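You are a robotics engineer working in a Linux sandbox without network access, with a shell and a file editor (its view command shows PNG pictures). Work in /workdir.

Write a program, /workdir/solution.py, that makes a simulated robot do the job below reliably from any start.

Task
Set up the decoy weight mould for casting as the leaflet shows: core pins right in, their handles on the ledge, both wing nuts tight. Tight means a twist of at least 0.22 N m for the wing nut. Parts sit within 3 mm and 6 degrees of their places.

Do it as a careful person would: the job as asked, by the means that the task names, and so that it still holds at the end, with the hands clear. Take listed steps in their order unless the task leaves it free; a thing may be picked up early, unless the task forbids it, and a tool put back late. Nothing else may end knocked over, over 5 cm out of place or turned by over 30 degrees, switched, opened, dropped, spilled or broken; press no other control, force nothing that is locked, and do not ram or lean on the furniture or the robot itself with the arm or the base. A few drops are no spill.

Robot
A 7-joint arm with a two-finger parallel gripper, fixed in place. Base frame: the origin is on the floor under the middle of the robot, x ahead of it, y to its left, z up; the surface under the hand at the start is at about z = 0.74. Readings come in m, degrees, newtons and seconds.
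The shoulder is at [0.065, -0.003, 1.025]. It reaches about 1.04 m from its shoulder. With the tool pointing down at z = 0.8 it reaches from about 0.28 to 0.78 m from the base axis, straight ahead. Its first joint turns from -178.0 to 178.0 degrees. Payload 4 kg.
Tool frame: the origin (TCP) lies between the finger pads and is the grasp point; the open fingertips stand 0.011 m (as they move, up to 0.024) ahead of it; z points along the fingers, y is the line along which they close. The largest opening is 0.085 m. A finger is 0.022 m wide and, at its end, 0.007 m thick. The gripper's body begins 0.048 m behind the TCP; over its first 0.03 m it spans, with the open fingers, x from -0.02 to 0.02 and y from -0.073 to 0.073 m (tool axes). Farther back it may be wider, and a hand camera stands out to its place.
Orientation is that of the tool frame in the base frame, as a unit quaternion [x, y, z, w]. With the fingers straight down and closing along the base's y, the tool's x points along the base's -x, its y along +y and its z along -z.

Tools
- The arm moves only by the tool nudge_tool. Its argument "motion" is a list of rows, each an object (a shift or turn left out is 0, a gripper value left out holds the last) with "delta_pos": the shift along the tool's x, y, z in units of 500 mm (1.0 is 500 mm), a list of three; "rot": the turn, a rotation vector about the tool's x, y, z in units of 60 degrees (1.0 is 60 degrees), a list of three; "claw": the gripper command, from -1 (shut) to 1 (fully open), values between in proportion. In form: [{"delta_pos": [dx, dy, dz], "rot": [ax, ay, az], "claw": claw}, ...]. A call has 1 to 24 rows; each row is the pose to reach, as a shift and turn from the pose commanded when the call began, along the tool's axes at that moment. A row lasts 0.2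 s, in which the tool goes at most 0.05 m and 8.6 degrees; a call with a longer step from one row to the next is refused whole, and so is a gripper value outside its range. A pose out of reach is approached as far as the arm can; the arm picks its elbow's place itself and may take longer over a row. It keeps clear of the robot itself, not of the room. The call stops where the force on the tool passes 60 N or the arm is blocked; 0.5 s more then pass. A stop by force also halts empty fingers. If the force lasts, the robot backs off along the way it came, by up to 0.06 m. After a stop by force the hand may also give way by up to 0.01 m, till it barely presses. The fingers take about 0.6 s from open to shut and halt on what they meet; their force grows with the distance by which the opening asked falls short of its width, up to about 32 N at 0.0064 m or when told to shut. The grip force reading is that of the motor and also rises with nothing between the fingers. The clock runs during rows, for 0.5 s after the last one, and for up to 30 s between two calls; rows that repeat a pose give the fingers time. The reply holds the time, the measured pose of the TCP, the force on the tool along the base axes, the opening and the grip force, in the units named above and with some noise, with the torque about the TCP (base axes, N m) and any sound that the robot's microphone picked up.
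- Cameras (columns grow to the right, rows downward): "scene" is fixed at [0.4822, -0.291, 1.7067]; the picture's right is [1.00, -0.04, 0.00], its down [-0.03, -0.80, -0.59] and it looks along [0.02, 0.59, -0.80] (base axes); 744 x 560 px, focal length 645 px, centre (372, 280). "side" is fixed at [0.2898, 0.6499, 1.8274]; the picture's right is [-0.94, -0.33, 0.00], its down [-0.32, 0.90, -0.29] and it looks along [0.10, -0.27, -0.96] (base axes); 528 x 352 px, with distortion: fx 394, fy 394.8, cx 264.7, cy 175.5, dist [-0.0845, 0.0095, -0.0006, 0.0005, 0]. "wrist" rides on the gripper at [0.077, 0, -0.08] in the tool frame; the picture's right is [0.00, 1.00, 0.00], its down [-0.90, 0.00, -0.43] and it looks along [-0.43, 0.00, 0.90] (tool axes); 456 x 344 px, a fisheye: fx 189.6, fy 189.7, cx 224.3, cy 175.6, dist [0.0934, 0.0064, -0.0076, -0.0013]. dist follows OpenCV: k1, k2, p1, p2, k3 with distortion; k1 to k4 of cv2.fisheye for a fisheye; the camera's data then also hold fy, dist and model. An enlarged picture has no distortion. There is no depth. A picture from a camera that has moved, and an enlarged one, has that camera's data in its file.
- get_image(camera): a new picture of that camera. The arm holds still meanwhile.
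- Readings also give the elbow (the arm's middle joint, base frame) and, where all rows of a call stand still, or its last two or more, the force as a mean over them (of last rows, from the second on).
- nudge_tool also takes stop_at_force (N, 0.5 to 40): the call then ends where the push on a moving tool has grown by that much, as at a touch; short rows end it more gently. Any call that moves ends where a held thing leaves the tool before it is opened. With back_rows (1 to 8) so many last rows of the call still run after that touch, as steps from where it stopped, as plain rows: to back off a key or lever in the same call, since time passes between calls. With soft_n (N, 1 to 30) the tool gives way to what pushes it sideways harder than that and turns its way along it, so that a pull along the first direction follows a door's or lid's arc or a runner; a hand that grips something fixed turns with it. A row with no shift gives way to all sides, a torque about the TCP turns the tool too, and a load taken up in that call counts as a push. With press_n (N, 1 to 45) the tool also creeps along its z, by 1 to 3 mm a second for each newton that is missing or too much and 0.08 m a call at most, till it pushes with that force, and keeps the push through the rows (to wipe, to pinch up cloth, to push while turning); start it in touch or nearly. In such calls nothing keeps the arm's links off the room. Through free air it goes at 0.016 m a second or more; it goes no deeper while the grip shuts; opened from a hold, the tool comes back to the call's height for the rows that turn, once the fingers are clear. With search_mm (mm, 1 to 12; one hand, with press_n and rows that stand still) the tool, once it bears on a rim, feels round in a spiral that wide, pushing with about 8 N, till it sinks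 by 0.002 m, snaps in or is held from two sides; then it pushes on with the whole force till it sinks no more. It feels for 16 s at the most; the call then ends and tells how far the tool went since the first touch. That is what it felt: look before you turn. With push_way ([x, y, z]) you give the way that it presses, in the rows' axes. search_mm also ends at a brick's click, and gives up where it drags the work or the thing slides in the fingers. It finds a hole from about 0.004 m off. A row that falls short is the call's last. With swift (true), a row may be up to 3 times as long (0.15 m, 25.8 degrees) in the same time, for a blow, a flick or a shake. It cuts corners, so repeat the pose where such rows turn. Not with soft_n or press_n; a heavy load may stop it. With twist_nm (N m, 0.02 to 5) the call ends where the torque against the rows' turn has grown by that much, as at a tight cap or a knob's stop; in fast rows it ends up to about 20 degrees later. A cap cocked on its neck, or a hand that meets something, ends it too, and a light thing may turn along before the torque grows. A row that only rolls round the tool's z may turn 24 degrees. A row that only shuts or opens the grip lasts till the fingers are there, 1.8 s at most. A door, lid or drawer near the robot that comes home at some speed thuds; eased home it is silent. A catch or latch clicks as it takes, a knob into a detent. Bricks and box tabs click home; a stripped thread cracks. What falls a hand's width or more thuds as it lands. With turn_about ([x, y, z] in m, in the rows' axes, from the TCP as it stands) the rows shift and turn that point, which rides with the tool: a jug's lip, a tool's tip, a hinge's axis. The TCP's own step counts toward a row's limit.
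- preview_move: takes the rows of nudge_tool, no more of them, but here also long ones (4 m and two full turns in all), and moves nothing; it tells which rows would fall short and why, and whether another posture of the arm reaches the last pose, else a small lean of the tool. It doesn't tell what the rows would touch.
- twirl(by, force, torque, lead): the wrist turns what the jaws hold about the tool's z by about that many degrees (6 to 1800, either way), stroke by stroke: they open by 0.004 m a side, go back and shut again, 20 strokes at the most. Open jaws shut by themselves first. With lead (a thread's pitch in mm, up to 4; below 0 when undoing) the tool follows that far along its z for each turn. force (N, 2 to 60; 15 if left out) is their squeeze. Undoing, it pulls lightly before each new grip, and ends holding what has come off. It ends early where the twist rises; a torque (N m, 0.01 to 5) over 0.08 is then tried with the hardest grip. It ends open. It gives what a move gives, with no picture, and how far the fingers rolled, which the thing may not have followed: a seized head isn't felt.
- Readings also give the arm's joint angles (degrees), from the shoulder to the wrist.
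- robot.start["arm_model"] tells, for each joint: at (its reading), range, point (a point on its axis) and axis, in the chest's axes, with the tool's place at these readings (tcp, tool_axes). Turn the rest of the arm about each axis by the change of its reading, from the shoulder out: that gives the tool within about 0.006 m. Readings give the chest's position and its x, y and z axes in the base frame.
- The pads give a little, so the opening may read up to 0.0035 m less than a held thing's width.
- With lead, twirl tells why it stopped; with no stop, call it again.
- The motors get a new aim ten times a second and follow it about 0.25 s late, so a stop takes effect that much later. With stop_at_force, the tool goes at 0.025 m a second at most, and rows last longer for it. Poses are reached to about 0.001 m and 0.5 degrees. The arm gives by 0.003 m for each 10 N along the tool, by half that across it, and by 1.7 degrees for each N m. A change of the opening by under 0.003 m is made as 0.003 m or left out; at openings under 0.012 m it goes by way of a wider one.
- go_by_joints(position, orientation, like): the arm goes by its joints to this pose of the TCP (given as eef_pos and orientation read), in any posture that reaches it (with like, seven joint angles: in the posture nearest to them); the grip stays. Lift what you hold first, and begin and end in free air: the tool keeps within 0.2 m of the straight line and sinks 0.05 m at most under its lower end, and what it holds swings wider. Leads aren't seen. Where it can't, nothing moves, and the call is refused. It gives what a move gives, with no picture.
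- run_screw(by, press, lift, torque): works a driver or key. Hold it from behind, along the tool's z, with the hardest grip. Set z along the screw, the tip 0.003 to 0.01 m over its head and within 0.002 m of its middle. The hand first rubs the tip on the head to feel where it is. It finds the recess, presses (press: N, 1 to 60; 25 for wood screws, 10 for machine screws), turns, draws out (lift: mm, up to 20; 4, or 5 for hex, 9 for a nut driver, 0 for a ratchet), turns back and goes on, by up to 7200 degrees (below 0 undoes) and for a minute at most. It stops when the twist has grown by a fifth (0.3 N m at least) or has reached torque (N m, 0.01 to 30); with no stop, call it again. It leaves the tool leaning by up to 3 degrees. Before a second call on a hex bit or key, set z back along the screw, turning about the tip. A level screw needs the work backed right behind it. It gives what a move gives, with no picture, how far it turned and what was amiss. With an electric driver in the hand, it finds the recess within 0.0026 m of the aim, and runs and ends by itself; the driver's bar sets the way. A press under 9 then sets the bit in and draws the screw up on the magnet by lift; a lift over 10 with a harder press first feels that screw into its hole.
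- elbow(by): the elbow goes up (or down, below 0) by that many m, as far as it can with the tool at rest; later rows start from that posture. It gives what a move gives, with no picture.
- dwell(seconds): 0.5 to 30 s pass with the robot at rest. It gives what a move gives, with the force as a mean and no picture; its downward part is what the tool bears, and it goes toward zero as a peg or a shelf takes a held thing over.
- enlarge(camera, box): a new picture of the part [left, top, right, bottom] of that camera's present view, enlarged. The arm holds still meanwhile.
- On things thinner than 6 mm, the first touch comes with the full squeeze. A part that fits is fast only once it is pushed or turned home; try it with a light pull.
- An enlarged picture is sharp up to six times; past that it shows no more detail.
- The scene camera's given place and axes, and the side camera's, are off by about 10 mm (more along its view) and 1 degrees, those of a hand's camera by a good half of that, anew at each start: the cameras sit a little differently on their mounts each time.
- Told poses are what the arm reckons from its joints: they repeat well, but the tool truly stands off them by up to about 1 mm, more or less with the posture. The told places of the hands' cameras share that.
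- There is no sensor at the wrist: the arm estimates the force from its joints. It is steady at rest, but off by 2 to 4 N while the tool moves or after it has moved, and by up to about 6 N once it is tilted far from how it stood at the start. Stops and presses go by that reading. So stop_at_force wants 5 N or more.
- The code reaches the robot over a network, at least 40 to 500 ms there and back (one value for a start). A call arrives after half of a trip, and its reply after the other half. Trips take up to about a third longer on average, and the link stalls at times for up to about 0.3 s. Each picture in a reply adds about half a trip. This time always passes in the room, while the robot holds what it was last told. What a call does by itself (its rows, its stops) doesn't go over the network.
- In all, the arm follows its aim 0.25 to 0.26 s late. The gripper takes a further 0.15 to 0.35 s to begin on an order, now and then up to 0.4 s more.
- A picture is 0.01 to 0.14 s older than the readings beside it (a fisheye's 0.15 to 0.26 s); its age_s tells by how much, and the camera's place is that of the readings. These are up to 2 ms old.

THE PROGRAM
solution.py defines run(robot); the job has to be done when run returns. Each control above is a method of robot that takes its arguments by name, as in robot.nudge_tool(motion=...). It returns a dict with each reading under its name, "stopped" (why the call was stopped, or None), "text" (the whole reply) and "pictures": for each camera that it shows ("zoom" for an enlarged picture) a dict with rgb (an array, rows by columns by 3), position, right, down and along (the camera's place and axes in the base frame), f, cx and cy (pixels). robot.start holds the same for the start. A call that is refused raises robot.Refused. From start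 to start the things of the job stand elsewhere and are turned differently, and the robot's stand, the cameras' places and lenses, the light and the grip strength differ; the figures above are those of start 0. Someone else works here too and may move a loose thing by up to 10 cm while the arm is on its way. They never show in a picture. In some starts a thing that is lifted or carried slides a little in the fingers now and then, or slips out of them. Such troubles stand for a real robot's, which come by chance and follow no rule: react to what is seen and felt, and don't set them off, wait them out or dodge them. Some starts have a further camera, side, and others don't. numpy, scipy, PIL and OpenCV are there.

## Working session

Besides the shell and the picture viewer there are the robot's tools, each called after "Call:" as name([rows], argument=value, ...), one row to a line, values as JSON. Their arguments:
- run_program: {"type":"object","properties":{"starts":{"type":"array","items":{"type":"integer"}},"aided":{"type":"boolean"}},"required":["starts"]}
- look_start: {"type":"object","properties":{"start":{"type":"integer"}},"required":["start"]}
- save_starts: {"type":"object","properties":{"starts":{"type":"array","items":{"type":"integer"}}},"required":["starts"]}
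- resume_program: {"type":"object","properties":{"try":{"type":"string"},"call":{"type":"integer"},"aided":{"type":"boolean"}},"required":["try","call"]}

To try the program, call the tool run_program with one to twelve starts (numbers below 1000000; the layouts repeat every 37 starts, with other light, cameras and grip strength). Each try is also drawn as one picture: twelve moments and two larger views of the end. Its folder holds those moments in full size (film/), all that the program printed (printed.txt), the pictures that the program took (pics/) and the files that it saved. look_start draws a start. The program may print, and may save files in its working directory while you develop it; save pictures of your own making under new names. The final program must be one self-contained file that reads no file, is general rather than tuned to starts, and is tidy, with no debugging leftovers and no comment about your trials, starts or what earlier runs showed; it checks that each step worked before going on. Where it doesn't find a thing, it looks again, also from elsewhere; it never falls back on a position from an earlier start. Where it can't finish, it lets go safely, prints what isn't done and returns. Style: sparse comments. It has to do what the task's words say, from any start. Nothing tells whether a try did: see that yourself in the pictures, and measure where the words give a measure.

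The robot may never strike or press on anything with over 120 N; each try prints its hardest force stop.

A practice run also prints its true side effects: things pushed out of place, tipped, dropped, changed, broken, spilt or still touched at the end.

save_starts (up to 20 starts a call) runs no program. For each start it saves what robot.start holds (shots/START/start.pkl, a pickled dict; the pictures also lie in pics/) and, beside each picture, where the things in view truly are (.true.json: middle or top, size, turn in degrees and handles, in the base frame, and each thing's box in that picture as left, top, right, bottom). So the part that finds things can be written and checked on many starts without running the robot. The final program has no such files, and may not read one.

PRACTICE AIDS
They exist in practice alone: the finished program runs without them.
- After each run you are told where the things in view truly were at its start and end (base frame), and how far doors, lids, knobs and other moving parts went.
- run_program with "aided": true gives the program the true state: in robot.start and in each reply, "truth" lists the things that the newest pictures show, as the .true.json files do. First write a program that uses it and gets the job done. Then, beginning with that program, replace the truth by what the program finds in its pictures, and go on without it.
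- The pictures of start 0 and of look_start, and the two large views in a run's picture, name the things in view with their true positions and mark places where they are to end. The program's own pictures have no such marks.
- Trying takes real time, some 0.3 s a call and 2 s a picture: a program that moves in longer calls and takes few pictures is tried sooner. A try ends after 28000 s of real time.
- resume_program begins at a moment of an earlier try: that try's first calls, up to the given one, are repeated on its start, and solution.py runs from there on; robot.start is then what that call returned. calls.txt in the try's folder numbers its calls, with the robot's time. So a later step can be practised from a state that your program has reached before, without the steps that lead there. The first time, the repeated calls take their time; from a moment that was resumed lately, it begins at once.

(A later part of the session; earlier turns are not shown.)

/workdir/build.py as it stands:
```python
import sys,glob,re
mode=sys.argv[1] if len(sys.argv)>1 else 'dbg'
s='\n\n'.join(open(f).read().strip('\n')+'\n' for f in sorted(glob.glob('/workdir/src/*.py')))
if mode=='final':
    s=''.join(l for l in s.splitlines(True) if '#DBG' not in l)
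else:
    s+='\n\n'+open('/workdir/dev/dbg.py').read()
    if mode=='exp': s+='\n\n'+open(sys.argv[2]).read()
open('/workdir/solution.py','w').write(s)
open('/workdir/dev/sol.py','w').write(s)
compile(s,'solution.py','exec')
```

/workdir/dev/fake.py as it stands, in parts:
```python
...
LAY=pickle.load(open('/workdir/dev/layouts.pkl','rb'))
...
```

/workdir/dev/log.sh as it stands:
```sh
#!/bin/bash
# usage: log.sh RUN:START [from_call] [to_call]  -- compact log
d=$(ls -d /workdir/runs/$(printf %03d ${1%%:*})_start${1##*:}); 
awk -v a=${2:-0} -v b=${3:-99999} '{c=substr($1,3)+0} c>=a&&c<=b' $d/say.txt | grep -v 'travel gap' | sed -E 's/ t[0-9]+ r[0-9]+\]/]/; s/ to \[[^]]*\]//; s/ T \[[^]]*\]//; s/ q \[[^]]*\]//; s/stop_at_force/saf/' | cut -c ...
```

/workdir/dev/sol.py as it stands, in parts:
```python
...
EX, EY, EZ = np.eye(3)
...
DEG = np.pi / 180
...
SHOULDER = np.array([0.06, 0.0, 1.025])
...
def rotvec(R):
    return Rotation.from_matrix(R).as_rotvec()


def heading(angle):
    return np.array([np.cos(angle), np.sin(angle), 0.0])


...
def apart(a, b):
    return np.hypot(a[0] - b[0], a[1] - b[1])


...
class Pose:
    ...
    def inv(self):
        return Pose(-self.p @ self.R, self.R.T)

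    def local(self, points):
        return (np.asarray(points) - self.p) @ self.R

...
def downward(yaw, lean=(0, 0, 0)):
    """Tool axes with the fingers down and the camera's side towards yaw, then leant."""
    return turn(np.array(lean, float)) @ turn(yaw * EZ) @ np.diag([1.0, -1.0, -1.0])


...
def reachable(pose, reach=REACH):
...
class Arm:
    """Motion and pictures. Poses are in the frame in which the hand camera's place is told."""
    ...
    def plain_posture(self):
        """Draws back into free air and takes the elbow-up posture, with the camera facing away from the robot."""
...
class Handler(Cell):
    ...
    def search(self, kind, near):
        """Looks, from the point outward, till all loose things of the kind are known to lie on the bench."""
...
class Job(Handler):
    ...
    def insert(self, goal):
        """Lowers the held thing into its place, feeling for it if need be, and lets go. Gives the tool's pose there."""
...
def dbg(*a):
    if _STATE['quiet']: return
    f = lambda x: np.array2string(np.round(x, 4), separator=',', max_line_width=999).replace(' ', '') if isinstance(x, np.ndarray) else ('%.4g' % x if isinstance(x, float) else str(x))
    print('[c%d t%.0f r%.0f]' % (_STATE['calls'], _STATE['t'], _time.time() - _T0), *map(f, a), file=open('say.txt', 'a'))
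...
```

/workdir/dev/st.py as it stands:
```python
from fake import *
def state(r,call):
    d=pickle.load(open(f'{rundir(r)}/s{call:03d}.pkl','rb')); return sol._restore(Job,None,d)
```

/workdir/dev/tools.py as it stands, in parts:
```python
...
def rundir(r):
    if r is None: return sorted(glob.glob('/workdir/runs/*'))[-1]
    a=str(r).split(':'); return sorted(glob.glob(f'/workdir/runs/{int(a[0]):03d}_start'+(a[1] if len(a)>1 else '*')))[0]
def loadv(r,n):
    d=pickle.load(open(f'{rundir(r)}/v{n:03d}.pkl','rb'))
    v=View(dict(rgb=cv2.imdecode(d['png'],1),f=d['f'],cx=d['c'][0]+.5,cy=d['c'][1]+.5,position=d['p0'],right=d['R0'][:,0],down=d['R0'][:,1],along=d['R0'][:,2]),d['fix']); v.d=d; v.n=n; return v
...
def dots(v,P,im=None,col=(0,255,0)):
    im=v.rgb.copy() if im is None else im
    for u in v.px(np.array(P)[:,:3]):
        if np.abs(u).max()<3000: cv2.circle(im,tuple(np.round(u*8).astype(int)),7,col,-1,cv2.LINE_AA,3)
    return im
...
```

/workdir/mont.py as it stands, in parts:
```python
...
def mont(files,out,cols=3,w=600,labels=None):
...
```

View /workdir/m1.png

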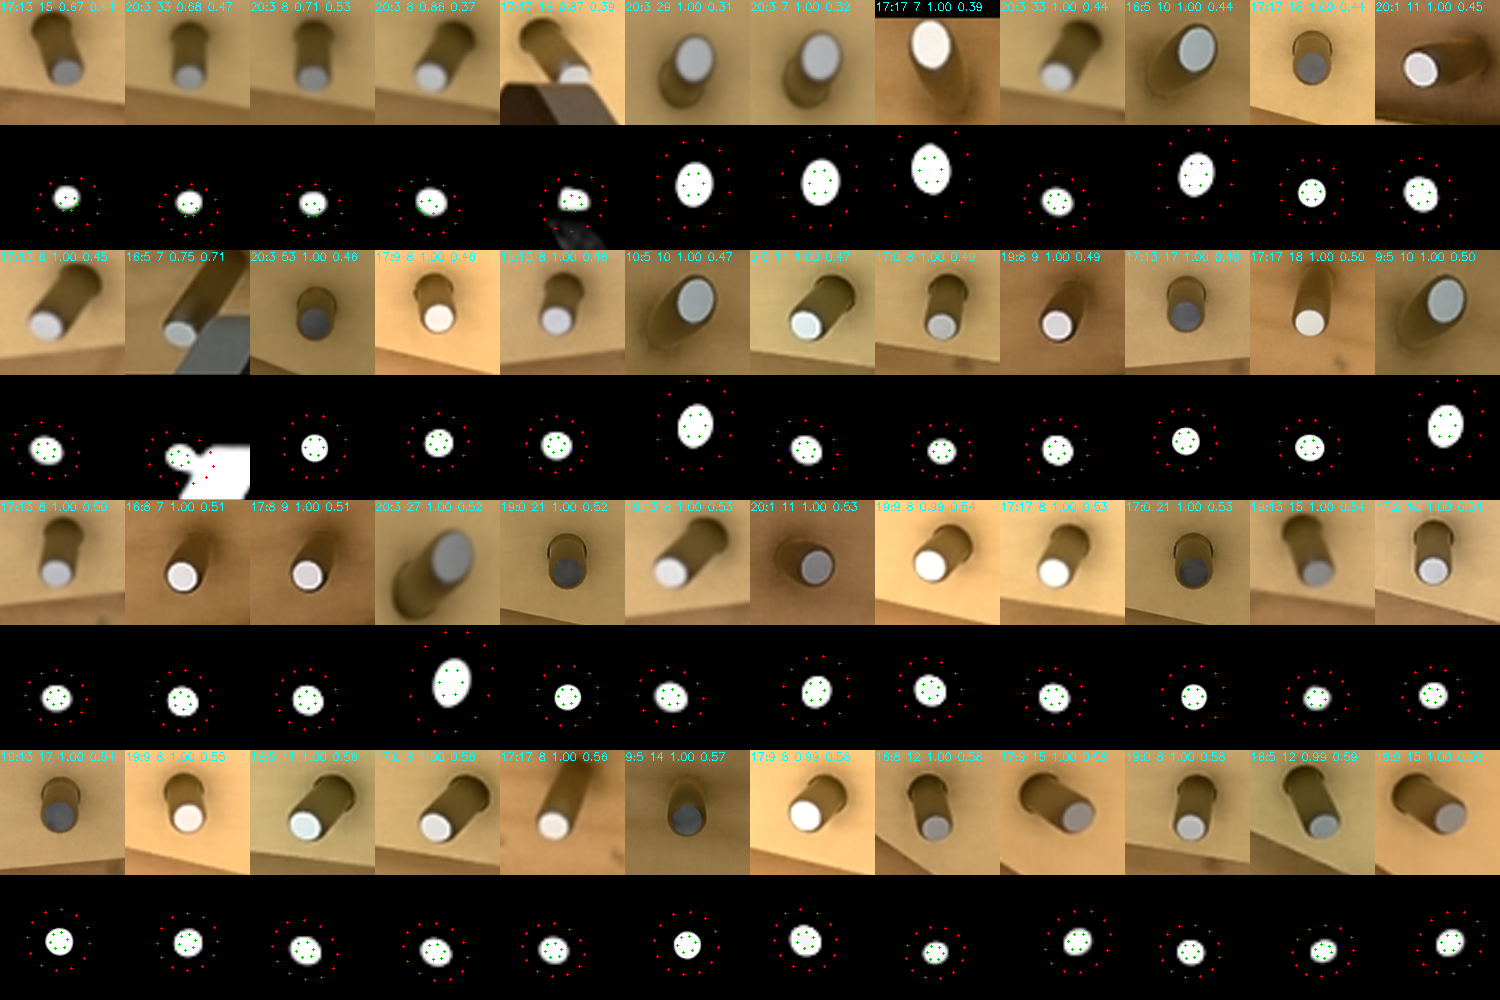

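```bash
cd /workdir; tail -6 runs/020_start3/say.txt | cut -c1-520; echo; awk '{c=substr($1,3)+0} c>=833&&c<=842' runs/020_start1/say.txt | cut -c1-420; tail -3 runs/020_start3/calls.txt | cut -c1-400; cd dev; python3 - <<'EOF'
from fake import *
rows=[]
for i,L in (LAY.items() if isinstance(LAY,dict) else enumerate(LAY)):
    M=Pose(*L['base']); rr=sorted((apart(u['centre'],SHOULDER),u['name']) for u in L['things'])
    print(i,'mould r %.2f'%apart(M.p,SHOULDER),'shoulder in mould frame',np.round(M.local(SHOULDER)[:2],2),'nearest %.2f %s'%rr[0])
EOF
```

```text
[c248 t498 r487] scan 83 []
[c248 t498 r487] patch 83 guide pin 445 [-0.0321,0.199,0.748]
[c248 t498 r487] travel gap [0.06] top 0.2132
[c249 t502 r490] rows 9  to [-0.0227,0.1788,0.8494] err [65.6,22.3,43.7] [5.,-0.8,-19.9] F [0.6,1.,0.4] T [-0.11,0.34,-0.23] w 0.0852 q [-20,136,45,-7]  ["out of reach, approached as far as the arm can: row 5 (row 5: the arm would meet the robot's body; short by 0.026 m and 6.0 degrees)"]
[c250 t504 r492] rows 3  to [0.0429,0.2011,0.9731] err [0.5,0.5,-0.2] [0.2,0.3,-0.1] F [2.1,0.1,-2.] T [0.01,0.44,-0.22] w 0.0852 q [-20,126,64,0]  
[c251 t506 r493] rows 6  to [0.0244,0.4185,1.04] err [-0.1,-0.1,-1.] [-0.3,-0.,0.1] F [1.1,0.1,0.4] T [0.06,0.29,-0.23] w 0.0852 q [-16,83,83,-7]  

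[c833 t1454 r1591] rows 3  to [0.5854,0.09,0.7701] err [-0.4,0.4,0.2] [-0.,-0.4,0.] F [0.69,1.01,0.46] T [-0.24,0.04,0.01] w 0.0251 q [2,70,66,-3]  
[c833 t1454 r1591] gripped 0.0251 off [-0.42,-0.43,-0.11]
[c834 t1455 r1593] rows 5 {'stop_at_force': 20} to [0.5849,0.0905,0.7903] err [0.8,0.1,0.4] [0.,0.,0.] F [-0.5,1.2,-2.9] T [-0.3,-0.03,0.04] w 0.0251 q [2,70,68,-3]  
[c834 t1455 r1593] travel gap [0.05,0.06,0.06,0.43,1.37,2.91] top 0.05507
[c835 t1460 r1598] rows 18  to [0.5537,0.0825,0.7879] err [-0.5,0.7,-0.1] [-0.2,-0.2,0.1] F [-0.5,3.7,5.1] T [-0.6,0.5,-0.34] w 0.0251 q [-24,140,-83,42]  
[c836 t1462 r1601] rows 7 {'stop_at_force': 6} to [0.5537,0.0825,0.7689] err [-0.2,0.2,2.8] [-0.1,-0.5,0.3] F [-0.8,1.6,5.8] T [-0.49,0.64,-0.02] w 0.0251 q [-23,138,-84,42] stopped in row 7: the force on the tool changed by as much as was asked 
[c837 t1463 r1602] rows 3  to [0.5537,0.0825,0.7716] err [-0.2,-0.2,0.1] [-0.1,0.6,-0.] F [-1.36,2.31,6.15] T [-0.56,0.71,-0.19] w 0.0301 q [-23,138,-83,42]  
[c838 t1465 r1603] rows 5  to [0.5535,0.0823,0.8117] err [-0.4,-0.6,-0.1] [-0.1,0.6,-0.] F [0.3,1.6,4.] T [-0.46,0.29,0.] w 0.0301 q [-26,142,-80,40]  
[c839 t1467 r1605] elbow [-9.2,67.1,1.6,142.2,33.4,-96.,15.1]
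[c840 t1468 r1606] rows 3  to [0.5838,0.0762,0.8918] err [-0.4,-0.1,0.] [-0.,0.1,-0.] F [-1.7,3.4,3.3] T [-0.43,0.27,-0.6] w 0.0301 q [1,141,-79,5]  
[c841 t1469 r1606] rows 5  to [0.4744,0.0685,1.04] err [85.6,6.,-116.1] [-0.1,-0.2,-0.1] F [-0.7,2.4,3.7] T [-0.44,0.49,-0.12] w 0.0301 q [-14,145,-71,13]  ['out of reach, approached as far as the arm can: row 2 (row 2: joint 4 at its end (1 is at the shoulder); short by 0.034 m and 0.0 degrees)']
[c842 t1477 r1612] plain posture [10.3,15.9,1.4,88.8,-0.4,75.2,0.8]
[c842 t1477 r1612] travel gap [0.06] top 0.2994
249 502.4 s nudge_tool
250 503.7 s nudge_tool
251 505.7 s nudge_tool
0 mould r 0.60 shoulder in mould frame [-0.09 -0.59] nearest 0.43 core pin
1 mould r 0.64 shoulder in mould frame [-0.17 -0.61] nearest 0.42 core pin
2 mould r 0.50 shoulder in mould frame [-0.11 -0.48] nearest 0.29 pouring cup
3 mould r 0.62 shoulder in mould frame [-0.12 -0.61] nearest 0.40 brass collar
4 mould r 0.55 shoulder in mould frame [-0.19 -0.52] nearest 0.37 core pin
5 mould r 0.57 shoulder in mould frame [-0.21 -0.52] nearest 0.34 core pin
6 mould r 0.57 shoulder in mould frame [ 0.01 -0.57] nearest 0.35 wing nut
7 mould r 0.55 shoulder in mould frame [-0.18 -0.52] nearest 0.40 guide pin
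8 mould r 0.60 shoulder in mould frame [-0.23 -0.55] nearest 0.41 pouring cup
9 mould r 0.71 shoulder in mould frame [-0.24 -0.67] nearest 0.44 pouring cup
10 mould r 0.59 shoulder in mould frame [-0.07 -0.59] nearest 0.37 brass collar
11 mould r 0.56 shoulder in mould frame [-0.23 -0.52] nearest 0.36 pouring cup
12 mould r 0.64 shoulder in mould frame [-0.1  -0.64] nearest 0.48 core pin
13 mould r 0.68 shoulder in mould frame [-0.19 -0.66] nearest 0.45 core pin
14 mould r 0.56 shoulder in mould frame [-0.14 -0.54] nearest 0.38 core pin
15 mould r 0.52 shoulder in mould frame [-0.24 -0.46] nearest 0.31 core pin
16 mould r 0.65 shoulder in mould frame [-0.15 -0.64] nearest 0.47 core pin
17 mould r 0.59 shoulder in mould frame [-0.13 -0.58] nearest 0.40 pouring cup
18 mould r 0.46 shoulder in mould frame [-0.13 -0.45] nearest 0.26 core pin
19 mould r 0.58 shoulder in mould frame [-0.14 -0.56] nearest 0.35 pouring cup
```

```bash
cd /workdir; cat > /tmp/e2.py <<'EOF'
def run(robot):
    import re
    arm = Arm(robot)
    arm.plain_posture()
    for th in (-40, 0, 30, 60, 90, 120):
        for z in (0.755, 0.85, 0.95):
            for roll, lean in ((0, 0), (90, 0), (160, 0), (0, -20)):
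                out = heading(th * DEG)
                R = downward(th * DEG + roll * DEG, lean * DEG * np.cross(out, EZ))
                rs = np.r_[0.42, np.arange(0.33, 0.105, -0.01)]
                poses = [Pose(SHOULDER * [1, 1, 0] + r * out + z * EZ, R) for r in rs]
                steps = [arm.pose.inv() * p for p in poses]
                motion = [{'delta_pos': (s.p / 0.5).tolist(), 'rot': (rotvec(s.R) / (60 * DEG)).tolist(), 'claw': 1.0} for s in steps]
                try:
                    t = robot.preview_move(motion=motion)['text']
                except robot.Refused as e:
                    t = 'REFUSED ' + str(e)
                m = re.search(r'rows? (\d+)', t)
                mine = min([r for r, p in zip(rs, poses) if reachable(p)] + [9])
                dbg(th, z, roll, lean, 'first short r', rs[int(m.group(1)) - 1] if m else None, 'mine', mine, t.replace('\n', ' ')[:260])
EOF
python3 build.py exp /tmp/e2.py
```

```text
(no output)
```

Call:
run_program(starts=[18])

```text
start 18: the program ran to its end; ended at 27 s after 73 calls; force stops 0; side effects: none; picture: runs/021_start18/film.png
truly, at the start (base frame, m): guide pin middle [0.507, 0.211, 0.76], turned -75.0 degrees; guide pin middle [0.412, -0.11, 0.756], turned 116.0 degrees; core pin middle [0.392, 0.337, 0.748], turned 46.0 degrees; pouring cup middle [0.388, 0.221, 0.755], turned -153.0 degrees; core pin middle [0.411, 0.153, 0.748], turned -90.0 degrees; pouring cup middle [0.562, 0.331, 0.755], turned 53.0 degrees; core pin middle [0.399, 0.107, 0.748], turned -86.0 degrees; pouring cup middle [0.578, -0.18, 0.755], turned -47.0 degrees; core pin middle [0.313, -0.038, 0.748], turned 173.0 degrees; pouring cup middle [0.318, 0.273, 0.755], turned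 -4.0 degrees; mould top middle [0.611, -0.463, 0.751], turned 79.0 degrees; brass collar middle [0.51, -0.428, 0.744], turned 48.0 degrees; brass collar middle [0.413, -0.33, 0.744], turned 32.0 degrees; wing nut middle [0.333, -0.257, 0.75], turned 66.0 degrees; wing nut middle [0.39, -0.438, 0.75], turned -102.0 degrees; pin block middle [0.541, 0.168, 0.746], turned -75.0 degrees
truly, at the end (base frame, m): guide pin middle [0.507, 0.211, 0.76], turned -75.0 degrees; guide pin middle [0.412, -0.11, 0.756], turned 116.0 degrees; core pin middle [0.392, 0.337, 0.748], turned 46.0 degrees; pouring cup middle [0.388, 0.221, 0.755], turned -153.0 degrees; core pin middle [0.411, 0.153, 0.748], turned -90.0 degrees; pouring cup middle [0.562, 0.331, 0.755], turned 53.0 degrees; core pin middle [0.399, 0.107, 0.748], turned -86.0 degrees; pouring cup middle [0.578, -0.18, 0.755], turned -47.0 degrees; core pin middle [0.313, -0.038, 0.748], turned 173.0 degrees; pouring cup middle [0.318, 0.273, 0.755], turned -4.0 degrees; mould top middle [0.611, -0.463, 0.751], turned 79.0 degrees; brass collar middle [0.51, -0.428, 0.744], turned 48.0 degrees; brass collar middle [0.413, -0.33, 0.744], turned 32.0 degrees; wing nut middle [0.333, -0.257, 0.75], turned 66.0 degrees; wing nut middle [0.39, -0.438, 0.75], turned -102.0 degrees; pin block middle [0.541, 0.168, 0.746], turned -75.0 degrees
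```

```bash
cd /workdir; cut -d']' -f2- runs/021_start18/say.txt | sed -E 's/first short r//; s/t: [0-9.]+//' | cut -c1-175 | awk 'NR<=14'; cut -d']' -f2- runs/021_start18/say.txt | awk 'NR>1{printf "%s %s %s %s: %s (%s) | ", $1,$2,$3,$4,$8,$10; if ((NR-1)%4==0) print ""}'
```

```text
 plain posture [0.6,16.,1.2,88.7,-0.2,75.4,0.5]
 -40 0.755 0 0  0.23 mine 0.26 would fall short: row 12, 13, 14, 15, 16, 17, 18, 19, 20, 21, 22, 23, 24 (row 12: joint 4 at its end (1 is at the shoulder); short by 0.01 m and
 -40 0.755 90 0  0.23 mine 0.26 would fall short: row 12, 13, 14, 15, 16, 17, 18, 19, 20, 21, 22, 23, 24 (row 12: joint 4 at its end (1 is at the shoulder); short by 0.01 m an
 -40 0.755 160 0  0.23 mine 0.26 would fall short: row 12, 13, 14, 15, 16, 17, 18, 19, 20, 21, 22, 23, 24 (row 12: joint 4 at its end (1 is at the shoulder); short by 0.01 m a
 -40 0.755 0 -20  0.14 mine 0.15 would fall short: row 21, 22, 23, 24 (row 21: the arm would meet the robot's body; short by 0.01 m and 0.0 degrees; no clear posture reaches t
 -40 0.85 0 0  0.19 mine 0.22 would fall short: row 16, 17, 18, 19, 20, 21, 22, 23, 24 (row 16: joint 4 at its end (1 is at the shoulder); short by 0.008 m and 0.0 degrees; no
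 -40 0.85 90 0  0.19 mine 0.22 would fall short: row 16, 17, 18, 19, 20, 21, 22, 23, 24 (row 16: joint 4 at its end (1 is at the shoulder); short by 0.005 m and 0.0 degrees; n
 -40 0.85 160 0  0.19 mine 0.22 would fall short: row 16, 17, 18, 19, 20, 21, 22, 23, 24 (row 16: joint 4 at its end (1 is at the shoulder); short by 0.008 m and 0.0 degrees; 
 -40 0.85 0 -20  None mine 0.13 every row is in reach
 -40 0.95 0 0  None mine 0.18 every row is in reach
 -40 0.95 90 0  0.13 mine 0.18 would fall short: row 22, 23, 24 (row 22: the arm would meet the robot's body; short by 0.005 m and 0.0 degrees; no clear posture reaches the la
 -40 0.95 160 0  0.13 mine 0.18 would fall short: row 22, 23, 24 (row 22: the arm would meet the robot's body; short by 0.01 m and 0.0 degrees; no clear posture reaches the la
 -40 0.95 0 -20  None mine 0.11 every row is in reach
 0 0.755 0 0  0.23 mine 0.26 would fall short: row 12, 13, 14, 15, 16, 17, 18, 19, 20, 21, 22, 23, 24 (row 12: joint 4 at its end (1 is at the shoulder); short by 0.01 m and 0
-40 0.755 0 0: 0.23 (0.26) | -40 0.755 90 0: 0.23 (0.26) | -40 0.755 160 0: 0.23 (0.26) | -40 0.755 0 -20: 0.14 (0.15) | 
-40 0.85 0 0: 0.19 (0.22) | -40 0.85 90 0: 0.19 (0.22) | -40 0.85 160 0: 0.19 (0.22) | -40 0.85 0 -20: None (0.13) | 
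-40 0.95 0 0: None (0.18) | -40 0.95 90 0: 0.13 (0.18) | -40 0.95 160 0: 0.13 (0.18) | -40 0.95 0 -20: None (0.11) | 
0 0.755 0 0: 0.23 (0.26) | 0 0.755 90 0: 0.23 (0.26) | 0 0.755 160 0: 0.23 (0.26) | 0 0.755 0 -20: 0.13 (0.15) | 
0 0.85 0 0: 0.19 (0.22) | 0 0.85 90 0: 0.19 (0.22) | 0 0.85 160 0: 0.19 (0.22) | 0 0.85 0 -20: None (0.13) | 
0 0.95 0 0: None (0.18) | 0 0.95 90 0: 0.12 (0.18) | 0 0.95 160 0: 0.13 (0.18) | 0 0.95 0 -20: None (0.11) | 
30 0.755 0 0: 0.23 (0.26) | 30 0.755 90 0: 0.23 (0.26) | 30 0.755 160 0: 0.23 (0.26) | 30 0.755 0 -20: 0.14 (0.15) | 
30 0.85 0 0: 0.19 (0.22) | 30 0.85 90 0: 0.19 (0.22) | 30 0.85 160 0: 0.2 (0.22) | 30 0.85 0 -20: None (0.13) | 
30 0.95 0 0: None (0.18) | 30 0.95 90 0: 0.12 (0.18) | 30 0.95 160 0: 0.19 (0.18) | 30 0.95 0 -20: None (0.11) | 
60 0.755 0 0: 0.23 (0.26) | 60 0.755 90 0: 0.23 (0.26) | 60 0.755 160 0: 0.23 (0.26) | 60 0.755 0 -20: 0.21 (0.15) | 
60 0.85 0 0: 0.19 (0.22) | 60 0.85 90 0: 0.19 (0.22) | 60 0.85 160 0: 0.2 (0.22) | 60 0.85 0 -20: None (0.13) | 
60 0.95 0 0: None (0.18) | 60 0.95 90 0: 0.13 (0.18) | 60 0.95 160 0: 0.33 (0.18) | 60 0.95 0 -20: None (0.11) | 
90 0.755 0 0: 0.23 (0.26) | 90 0.755 90 0: 0.42 (0.26) | 90 0.755 160 0: 0.23 (0.26) | 90 0.755 0 -20: 0.2 (0.15) | 
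90 0.85 0 0: 0.19 (0.22) | 90 0.85 90 0: 0.42 (0.22) | 90 0.85 160 0: 0.42 (0.22) | 90 0.85 0 -20: None (0.13) | 
90 0.95 0 0: None (0.18) | 90 0.95 90 0: 0.42 (0.18) | 90 0.95 160 0: 0.42 (0.18) | 90 0.95 0 -20: None (0.11) | 
120 0.755 0 0: 0.28 (0.26) | 120 0.755 90 0: 0.42 (0.26) | 120 0.755 160 0: 0.42 (0.26) | 120 0.755 0 -20: 0.25 (0.15) | 
120 0.85 0 0: 0.28 (0.22) | 120 0.85 90 0: 0.42 (0.22) | 120 0.85 160 0: 0.42 (0.22) | 120 0.85 0 -20: 0.25 (0.13) | 
120 0.95 0 0: 0.28 (0.18) | 120 0.95 90 0: 0.42 (0.18) | 120 0.95 160 0: 0.42 (0.18) | 120 0.95 0 -20: 0.25 (0.11) | 
```

```bash
cd /workdir; W=200 dev/log.sh 20:1 862 915 | grep -v "] rows [0-9]*  err" ; python3 - <<'EOF'
import sys; sys.path.insert(0,'/workdir/dev')
from st import *
import os
ims=[];ids=[198,199,200,201,202,203,204,205]
for n in ids:
    v=loadv('20:1',n); f=rundir('20:1')+'/e%03d.pkl'%n
    ims.append(dots(v,pickle.load(open(f,'rb'))[::4]) if os.path.exists(f) else v.rgb)
mont.mont(ims,'/workdir/m1.png',4,400,labels=list(map(str,ids)))
EOF
grep -E "confirm.*core|DROP" runs/020_start1/say.txt | cut -c1-170
```

```text
[c863] standoff 199 pouring cup snap [-0.17,0.11,0.] 0.7042 both [-0.15,0.08,-0.01,0.,0.,0.] 0.7221 ('truth', [1.2, 0.1, 0.2], 141.0, 0)
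[c865] rows 5 {'saf': 8} err [-0.5,0.1,0.3] [0.1,-0.1,-0.2] F [-0.5,-0.3,1.6] w 0.0453  
[c866] gripped 0.0257 off [-0.17,-0.47,-0.39]
[c867] rows 5 {'saf': 20} err [-0.8,0.6,0.8] [0.,0.,0.] F [-1.6,0.1,-1.8] w 0.0257  
[c870] DROP ('Cup', 2) 0.02
[c874] TROUBLE a pouring cup slipped out of the fingers
[c876] scan 200 []
[c876] patch 200 pouring cup 205 [0.498,0.283,0.7478]
[c878] scan 201 []
[c878] patch 201 pouring cup 644 [0.5407,0.2879,0.7653]
[c878] gather pouring cup width 0.01107 z 0.0335 lean 0 slack 0.02
[c881] rows 10 {'saf': 8} err [-0.1,0.6,28.1] [0.1,0.3,0.2] F [-0.8,2.,1.9] w 0.0313 stopped in row 6: the force on the tool changed by as much as was asked 
[c882] gripped 0 off [0.09,-0.22,-27.58]
[c886] scan 202 []
[c886] patch 202 pouring cup 384 [0.5353,0.2816,0.7653]
[c888] scan 203 []
[c888] patch 203 pouring cup 485 [0.5366,0.2828,0.7653]
[c888] gather pouring cup width 0.01145 z 0.0335 lean 0 slack 0.02
[c891] rows 10 {'saf': 8} err [-0.,-0.6,-0.7] [-0.3,0.,-0.3] F [-0.7,0.6,1.5] w 0.0313  
[c892] gripped 0.0257 off [0.82,0.05,0.22]
[c893] rows 11 {'saf': 20} err [0.2,0.3,-0.] [0.,-0.1,0.] F [0.,-0.7,-2.4] w 0.0257  
[c895] rows 9 {'saf': 6} err [-0.1,0.2,9.3] [-0.,0.1,0.1] F [-1.7,0.5,0.6] w 0.0257 stopped in row 8: the force on the tool changed by as much as was asked 
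[c899] scan 204 [('pouring cup', 0, [1.0, 0.77], [-28.3, -5.5, -0.2])]
[c902] confirm 206 pouring cup 0 [0.33,-0.09,0.12] 0.7204 ('truth', [1.2, -0.1, -0.3], 58.0, 0)
[c903] confirm 207 pouring cup 0 [-0.12,0.71,-0.01] 0.7563 ('truth', [1.5, 0.4, -0.3], -125.0, 0)
[c905] scan 208 [('pouring cup', 0, [1.0, 0.85], [-28.2, -5.2, -0.2])]
[c905] plan pouring cup lean 0 slack 0.018 cost 0.5589
[c907] standoff 209 pouring cup snap [-1.48,-5.74,0.] 0 both [0.02,0.01,0.1,0.,0.,0.] 0.3749 ('truth', [55.2, -0.8, -3.8], 85.0, 85)
[c909] scan 210 [('pouring cup', 1, [1.0, 0.55], [25.7, -5.8, -3.5])]
[c911] scan 211 [('pouring cup', 1, [1.0, 0.74], [25.7, -6.5, -3.5])]
[c913] scan 212 []
[c913] patch 212 pouring cup 966 [0.5333,0.1796,0.7478]
[c913] gather pouring cup width 0.02485 z -1.976e-14 lean 0 slack 0.02
[c40 t70 r70] DROP ('Pin', 0) 0.12
[c78 t132 r137] DROP ('Pin', 1) 0.02
[c126 t213 r220] DROP ('Core', 0) 0.1
[c152 t248 r257] confirm 47 core pin 0 [0.12,0.46,0.16] 0.67 ('truth', [1.3, 1.1, 0.2], -45.0, 0)
[c162 t268 r277] DROP ('Core', 1) 0.04
[c173 t280 r289] confirm 54 core pin 0 [-0.03,0.31,0.26] 0.7556 ('truth', [1.3, 1.1, 0.2], -45.0, 0)
[c190 t306 r316] confirm 59 core pin 0 [0.2,0.04,0.12] 0.7237 ('truth', [1.6, 0.6, 0.2], 45.0, 90)
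[c208 t338 r350] confirm 64 core pin 0 [0.18,-0.67,0.13] 0.7205 ('truth', [0.9, 0.2, 0.2], -45.0, 0)
[c220 t366 r378] DROP ('Core', 3) 0.015
[c232 t380 r394] confirm 71 core pin 0 [-1.07,0.76,0.1] 0.7222 ('truth', [1.3, 1.1, 0.2], -46.0, 0)
[c233 t380 r395] confirm 72 core pin 0 [-1.13,0.5,0.02] 0.7111 ('truth', [0.6, 0.6, 0.2], 44.0, 90)
[c234 t380 r396] confirm 73 core pin 0 [0.3,0.34,0.05] 0.7875 ('truth', [0.9, 0.2, 0.2], -44.0, 0)
[c264 t431 r447] confirm 80 core pin 0 [-0.39,0.31,0.56] 0.7513 ('truth', [1.2, 0.7, 0.2], -45.0, 0)
[c269 t433 r451] confirm 84 core pin 0 [-1.08,0.64,0.24] 0.7778 ('truth', [1.3, 1.1, 0.2], -46.0, 0)
[c270 t433 r452] confirm 85 core pin 0 [-1.18,0.45,0.07] 0.7778 ('truth', [0.6, 0.6, 0.2], 44.0, 90)
[c271 t433 r453] confirm 86 core pin 0 [-1.14,0.31,0.09] 0.725 ('truth', [0.9, 0.2, 0.2], -46.0, 0)
[c272 t433 r454] confirm 87 core pin 0 [-0.44,0.75,0.04] 0.7556 ('truth', [1.2, 0.7, 0.2], -45.0, 0)
[c293 t475 r510] DROP ('Top', 0) 0.15
[c304 t489 r526] confirm 96 core pin 0 [-1.06,0.61,0.2] 0.7222 ('truth', [1.3, 1.1, 0.2], -46.0, 0)
[c305 t489 r527] confirm 97 core pin 0 [-1.2,0.55,0.06] 0.7778 ('truth', [0.6, 0.6, 0.2], 44.0, 90)
[c306 t489 r528] confirm 98 core pin 0 [-1.16,0.4,0.08] 0.7875 ('truth', [0.9, 0.2, 0.2], -46.0, 0)
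[c307 t489 r528] confirm 99 core pin 0 [-0.35,0.89,0.06] 0.7333 ('truth', [1.2, 0.7, 0.2], -45.0, 0)
[c335 t542 r593] DROP ('Collar', 0) 0.12
[c370 t594 r649] DROP ('Collar', 1) 0.015
[c420 t676 r751] DROP ('Nut', 0) 0.12
[c527 t887 r996] DROP ('Nut', 1) 0.015
[c679 t1194 r1334] DROP ('Cup', 0) 0.12
[c870 t1524 r1661] DROP ('Cup', 2) 0.02
```

View /workdir/m1.png

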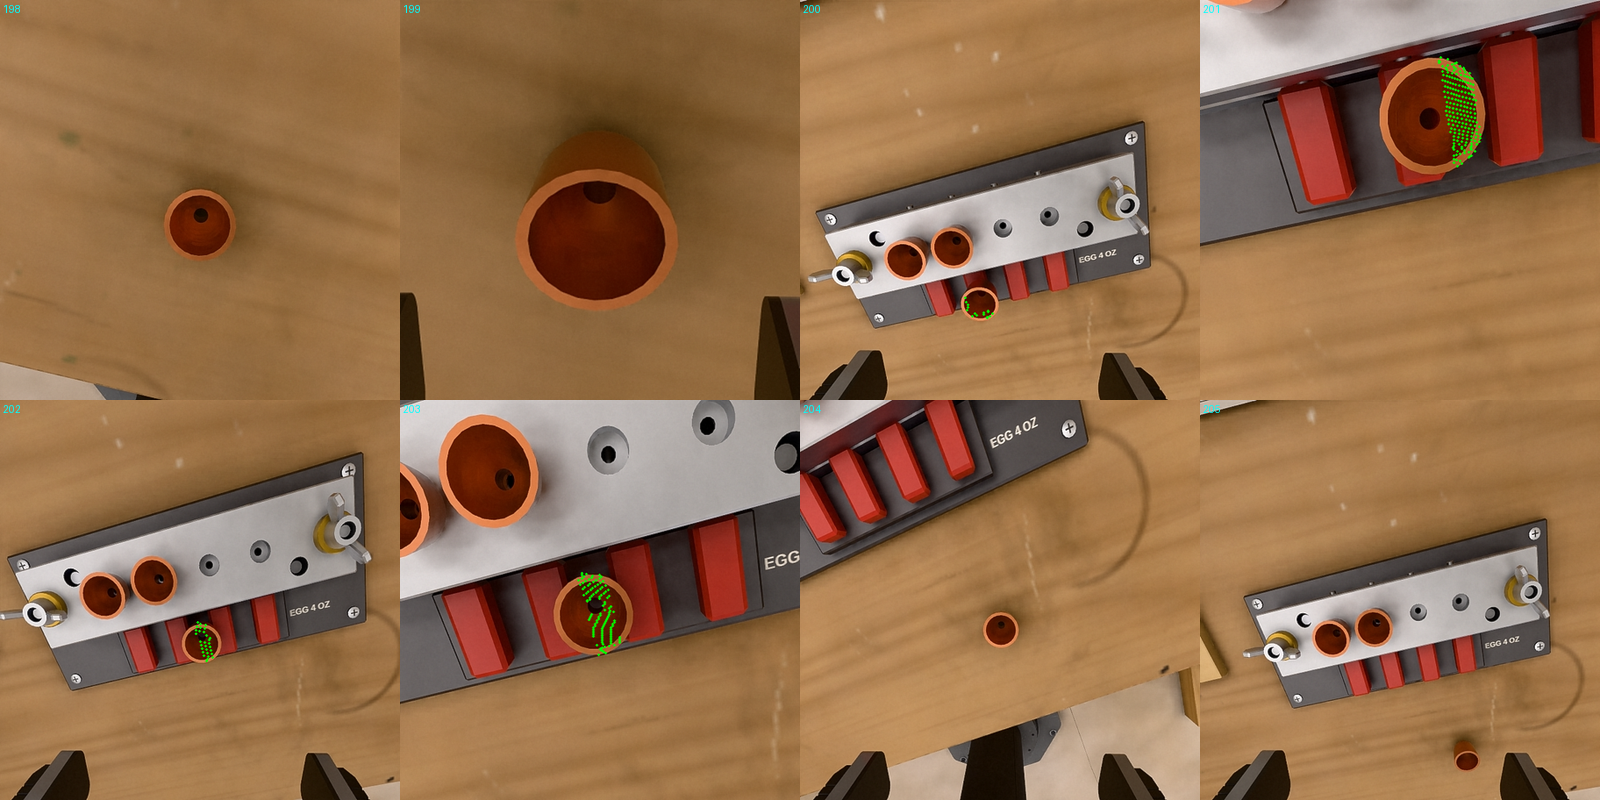

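```bash
cd /workdir; awk '{c=substr($1,3)+0} c>=903&&c<=908' runs/020_start1/say.txt | cut -c1-260; python3 dev/tools.py 20:1 4 208-211; echo; W=170 dev/log.sh 20:1 527 600 | grep -v "] rows [0-9]*  err"
```

```text
[c903 t1577 r1713] confirm 207 pouring cup 0 [-0.12,0.71,-0.01] 0.7563 ('truth', [1.5, 0.4, -0.3], -125.0, 0)
[c903 t1577 r1713] travel gap [0.06] top 0.1906
[c904 t1580 r1714] rows 7  to [0.4463,0.1659,0.8508] err [0.1,-0.3,0.7] [0.,-0.1,0.5] F [-0.41,1.18,-0.92] T [-0.17,-0.01,0.09] w 0.0849 q [2,108,43,2]  
[c905 t1580 r1715] scan 208 [('pouring cup', 0, [1.0, 0.85], [-28.2, -5.2, -0.2])]
[c905 t1580 r1715] plan pouring cup lean 0 slack 0.018 cost 0.5589
[c905 t1580 r1715] travel gap [0.02] top 0.1119
[c906 t1581 r1717] rows 4  to [0.4828,0.1818,0.8203] err [0.3,-0.4,-0.9] [-0.2,0.3,-0.5] F [-1.5,1.07,0.3] T [-0.34,-0.17,0.11] w 0.045 q [1,101,43,7]  
[c907 t1581 r1718] standoff 209 pouring cup snap [-1.48,-5.74,0.] 0 both [0.02,0.01,0.1,0.,0.,0.] 0.3749 ('truth', [55.2, -0.8, -3.8], 85.0, 85)
[c907 t1581 r1718] travel gap [0.02] top 0.1111
[c908 t1583 r1719] rows 4  to [0.4464,0.1661,0.8508] err [-0.4,-0.4,-0.] [0.1,-0.3,0.2] F [-1.07,1.46,0.03] T [-0.32,-0.17,-0.08] w 0.0849 q [2,108,42,2]  

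[c527] DROP ('Nut', 1) 0.015
[c531] TROUBLE a wing nut slipped out of the fingers
[c533] scan 144 [('pouring cup', 1, [1.0, 0.65], [20.5, 31.1, -3.5]), ('wing nut', 1, [1.0, 0.56], [88.4, 101.6, -3.0])]
[c536] confirm 146 brass collar 0 [-1.04,0.73,-0.08] 0.625 ('truth', [-0.2, 0.5, 0.2], 108.0, 0)
[c538] scan 147 [('wing nut', 1, [1.0, 0.63], [88.1, 101.7, -3.0])]
[c538] plan wing nut lean 13 slack 0.018 cost 2.867
[c540] standoff 148 wing nut snap [0.35,0.02,0.] 0.4012 both [0.11,0.14,0.7,0.,0.,-17.56] 0.4374 ('truth', [0.9, 0.3, 0.0], -115.0, 96)
[c542] rows 5 {'saf': 8} err [-0.2,-0.1,0.2] [-0.,0.1,0.2] F [-0.7,0.4,-0.3] w 0.0573  
[c543] gripped 0.026 off [0.14,0.71,-3.05]
[c547] scan 149 [('wing nut', 1, [1.0, 0.53], [85.1, 96.7, -3.0])]
[c547] plan wing nut lean 0 slack 0.018 cost 1.373
[c549] standoff 150 wing nut snap [0.04,0.04,0.] 0.4599 both [0.03,0.02,0.06,0.,0.,15.36] 0.4774 ('truth', [0.9, 0.3, 0.0], -122.0, 96)
[c551] rows 5 {'saf': 8} err [-0.2,0.1,-0.] [-0.,-0.,-0.3] F [0.1,-0.5,1.5] w 0.0573  
[c552] gripped 0.0397 off [-0.2,0.03,-0.05]
[c553] rows 5 {'saf': 20} err [-0.1,-0.8,0.1] [0.,0.,0.] F [-1.5,0.6,-1.9] w 0.0183 stopped in row 5: the held thing left the tool 
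[c554] TROUBLE a wing nut slipped out of the fingers
[c556] scan 151 [('pouring cup', 1, [0.97, 0.39], [22.9, 31.7, -3.5]), ('wing nut', 1, [1.0, 0.73], [89.7, 92.9, -3.0])]
[c559] confirm 153 brass collar 0 [-0.48,0.82,-0.03] 0.625 ('truth', [-0.2, 0.5, 0.2], 108.0, 0)
[c561] scan 154 [('wing nut', 1, [1.0, 0.54], [89.3, 93.3, -3.0])]
[c561] plan wing nut lean 0 slack 0.018 cost 1.032
[c563] standoff 155 wing nut snap [0.5,-0.35,0.] 0.4353 both [-0.04,0.01,-0.7,0.,0.,-3.67] 0.3522 ('truth', [1.7, -0.3, 0.0], -151.0, 96)
[c565] rows 5 {'saf': 8} err [-0.1,-0.9,-0.1] [0.3,0.2,-0.1] F [-1.2,0.2,0.3] w 0.0573  
[c566] gripped 0.0397 off [0.41,-0.4,-0.51]
[c567] rows 5 {'saf': 20} err [-0.2,-0.2,0.3] [0.3,-0.,-0.] F [-1.,0.5,-2.5] w 0.0397  
[c568] elbow [18.6,58.9,3.8,59.2,-4.5,62.2,-77.4]
[c570] rows 7 {'saf': 6} err [-0.3,0.,1.3] [-0.3,-0.1,0.3] F [-1.4,-0.8,4.5] w 0.0397  
[c574] scan 156 [('wing nut', 1, [1.0, 0.6], [-9.5, 14.9, -3.0])]
[c574] plan wing nut lean 0 slack 0.018 cost 0.565
[c576] standoff 157 wing nut snap [-0.36,-0.07,0.] 0.3988 both [0.1,-0.2,0.69,0.,0.,7.04] 0.5043 ('truth', [0.5, 0.1, 0.0], -98.0, 96)
[c578] rows 5 {'saf': 8} err [-0.2,0.3,-0.1] [-0.2,0.,0.1] F [-0.1,-0.7,2.] w 0.0573  
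[c579] gripped 0.0149 off [1.41,-4.15,-5.22]
[c583] scan 158 [('wing nut', 0, [1.0, 0.65], [-26.3, 7.9, -0.2])]
[c583] plan wing nut lean 0 slack 0.018 cost 1.47
[c585] standoff 159 wing nut snap [-0.47,-0.2,0.] 0.5566 both [-0.38,-0.1,0.23,0.,0.,-41.06] 0.4865 ('truth', [0.3, 0.1, 0.2], -123.0, 0)
[c587] rows 5 {'saf': 8} err [-0.3,0.5,-0.3] [-0.1,-0.1,-0.2] F [-0.6,0.7,1.2] w 0.0341  
[c588] gripped 0.0161 off [0.31,-0.51,0.18]
[c589] rows 5 {'saf': 20} err [0.,0.4,0.3] [-0.1,-0.1,-0.5] F [-0.4,-0.9,-2.6] w 0.0161  
[c592] in hand 160 wing nut [0.04,-0.1,0.5] [0.5,-0.4,0.5] 0.6 ('truth', [0.1, 0.6, -0.5], -74.0, 0)
[c593] sight 161 [0.36,0.3,0.45,-0.29,0.35,-2.41] 0.6327
[c595] rows 6 {'saf': 6} err [-0.8,-0.4,7.6] [-0.1,-0.,0.] F [-0.2,0.6,1.1] w 0.0152 stopped in row 6: the force on the tool changed by as much as was asked 
[c595] on stud [-0.03,0.46,8.04]
[c596] rows 24 {'press_n': 6, 'push_way': [0.0028051221008982994, 0.00037441672581583325, 0.9999959955430391]} err [-0.9,-1.6,-1.1] [-0.1,0.3,0.4] F [-5.8,-3.1,5.9] w 0.0
[c597] rows 7 {'saf': 12} err [0.,0.,-5.9] [-0.,-0.,-0.1] F [-2.7,-1.8,-2.2] w 0.0149  
[c597] pull 0.0001 sank 0.0011
```

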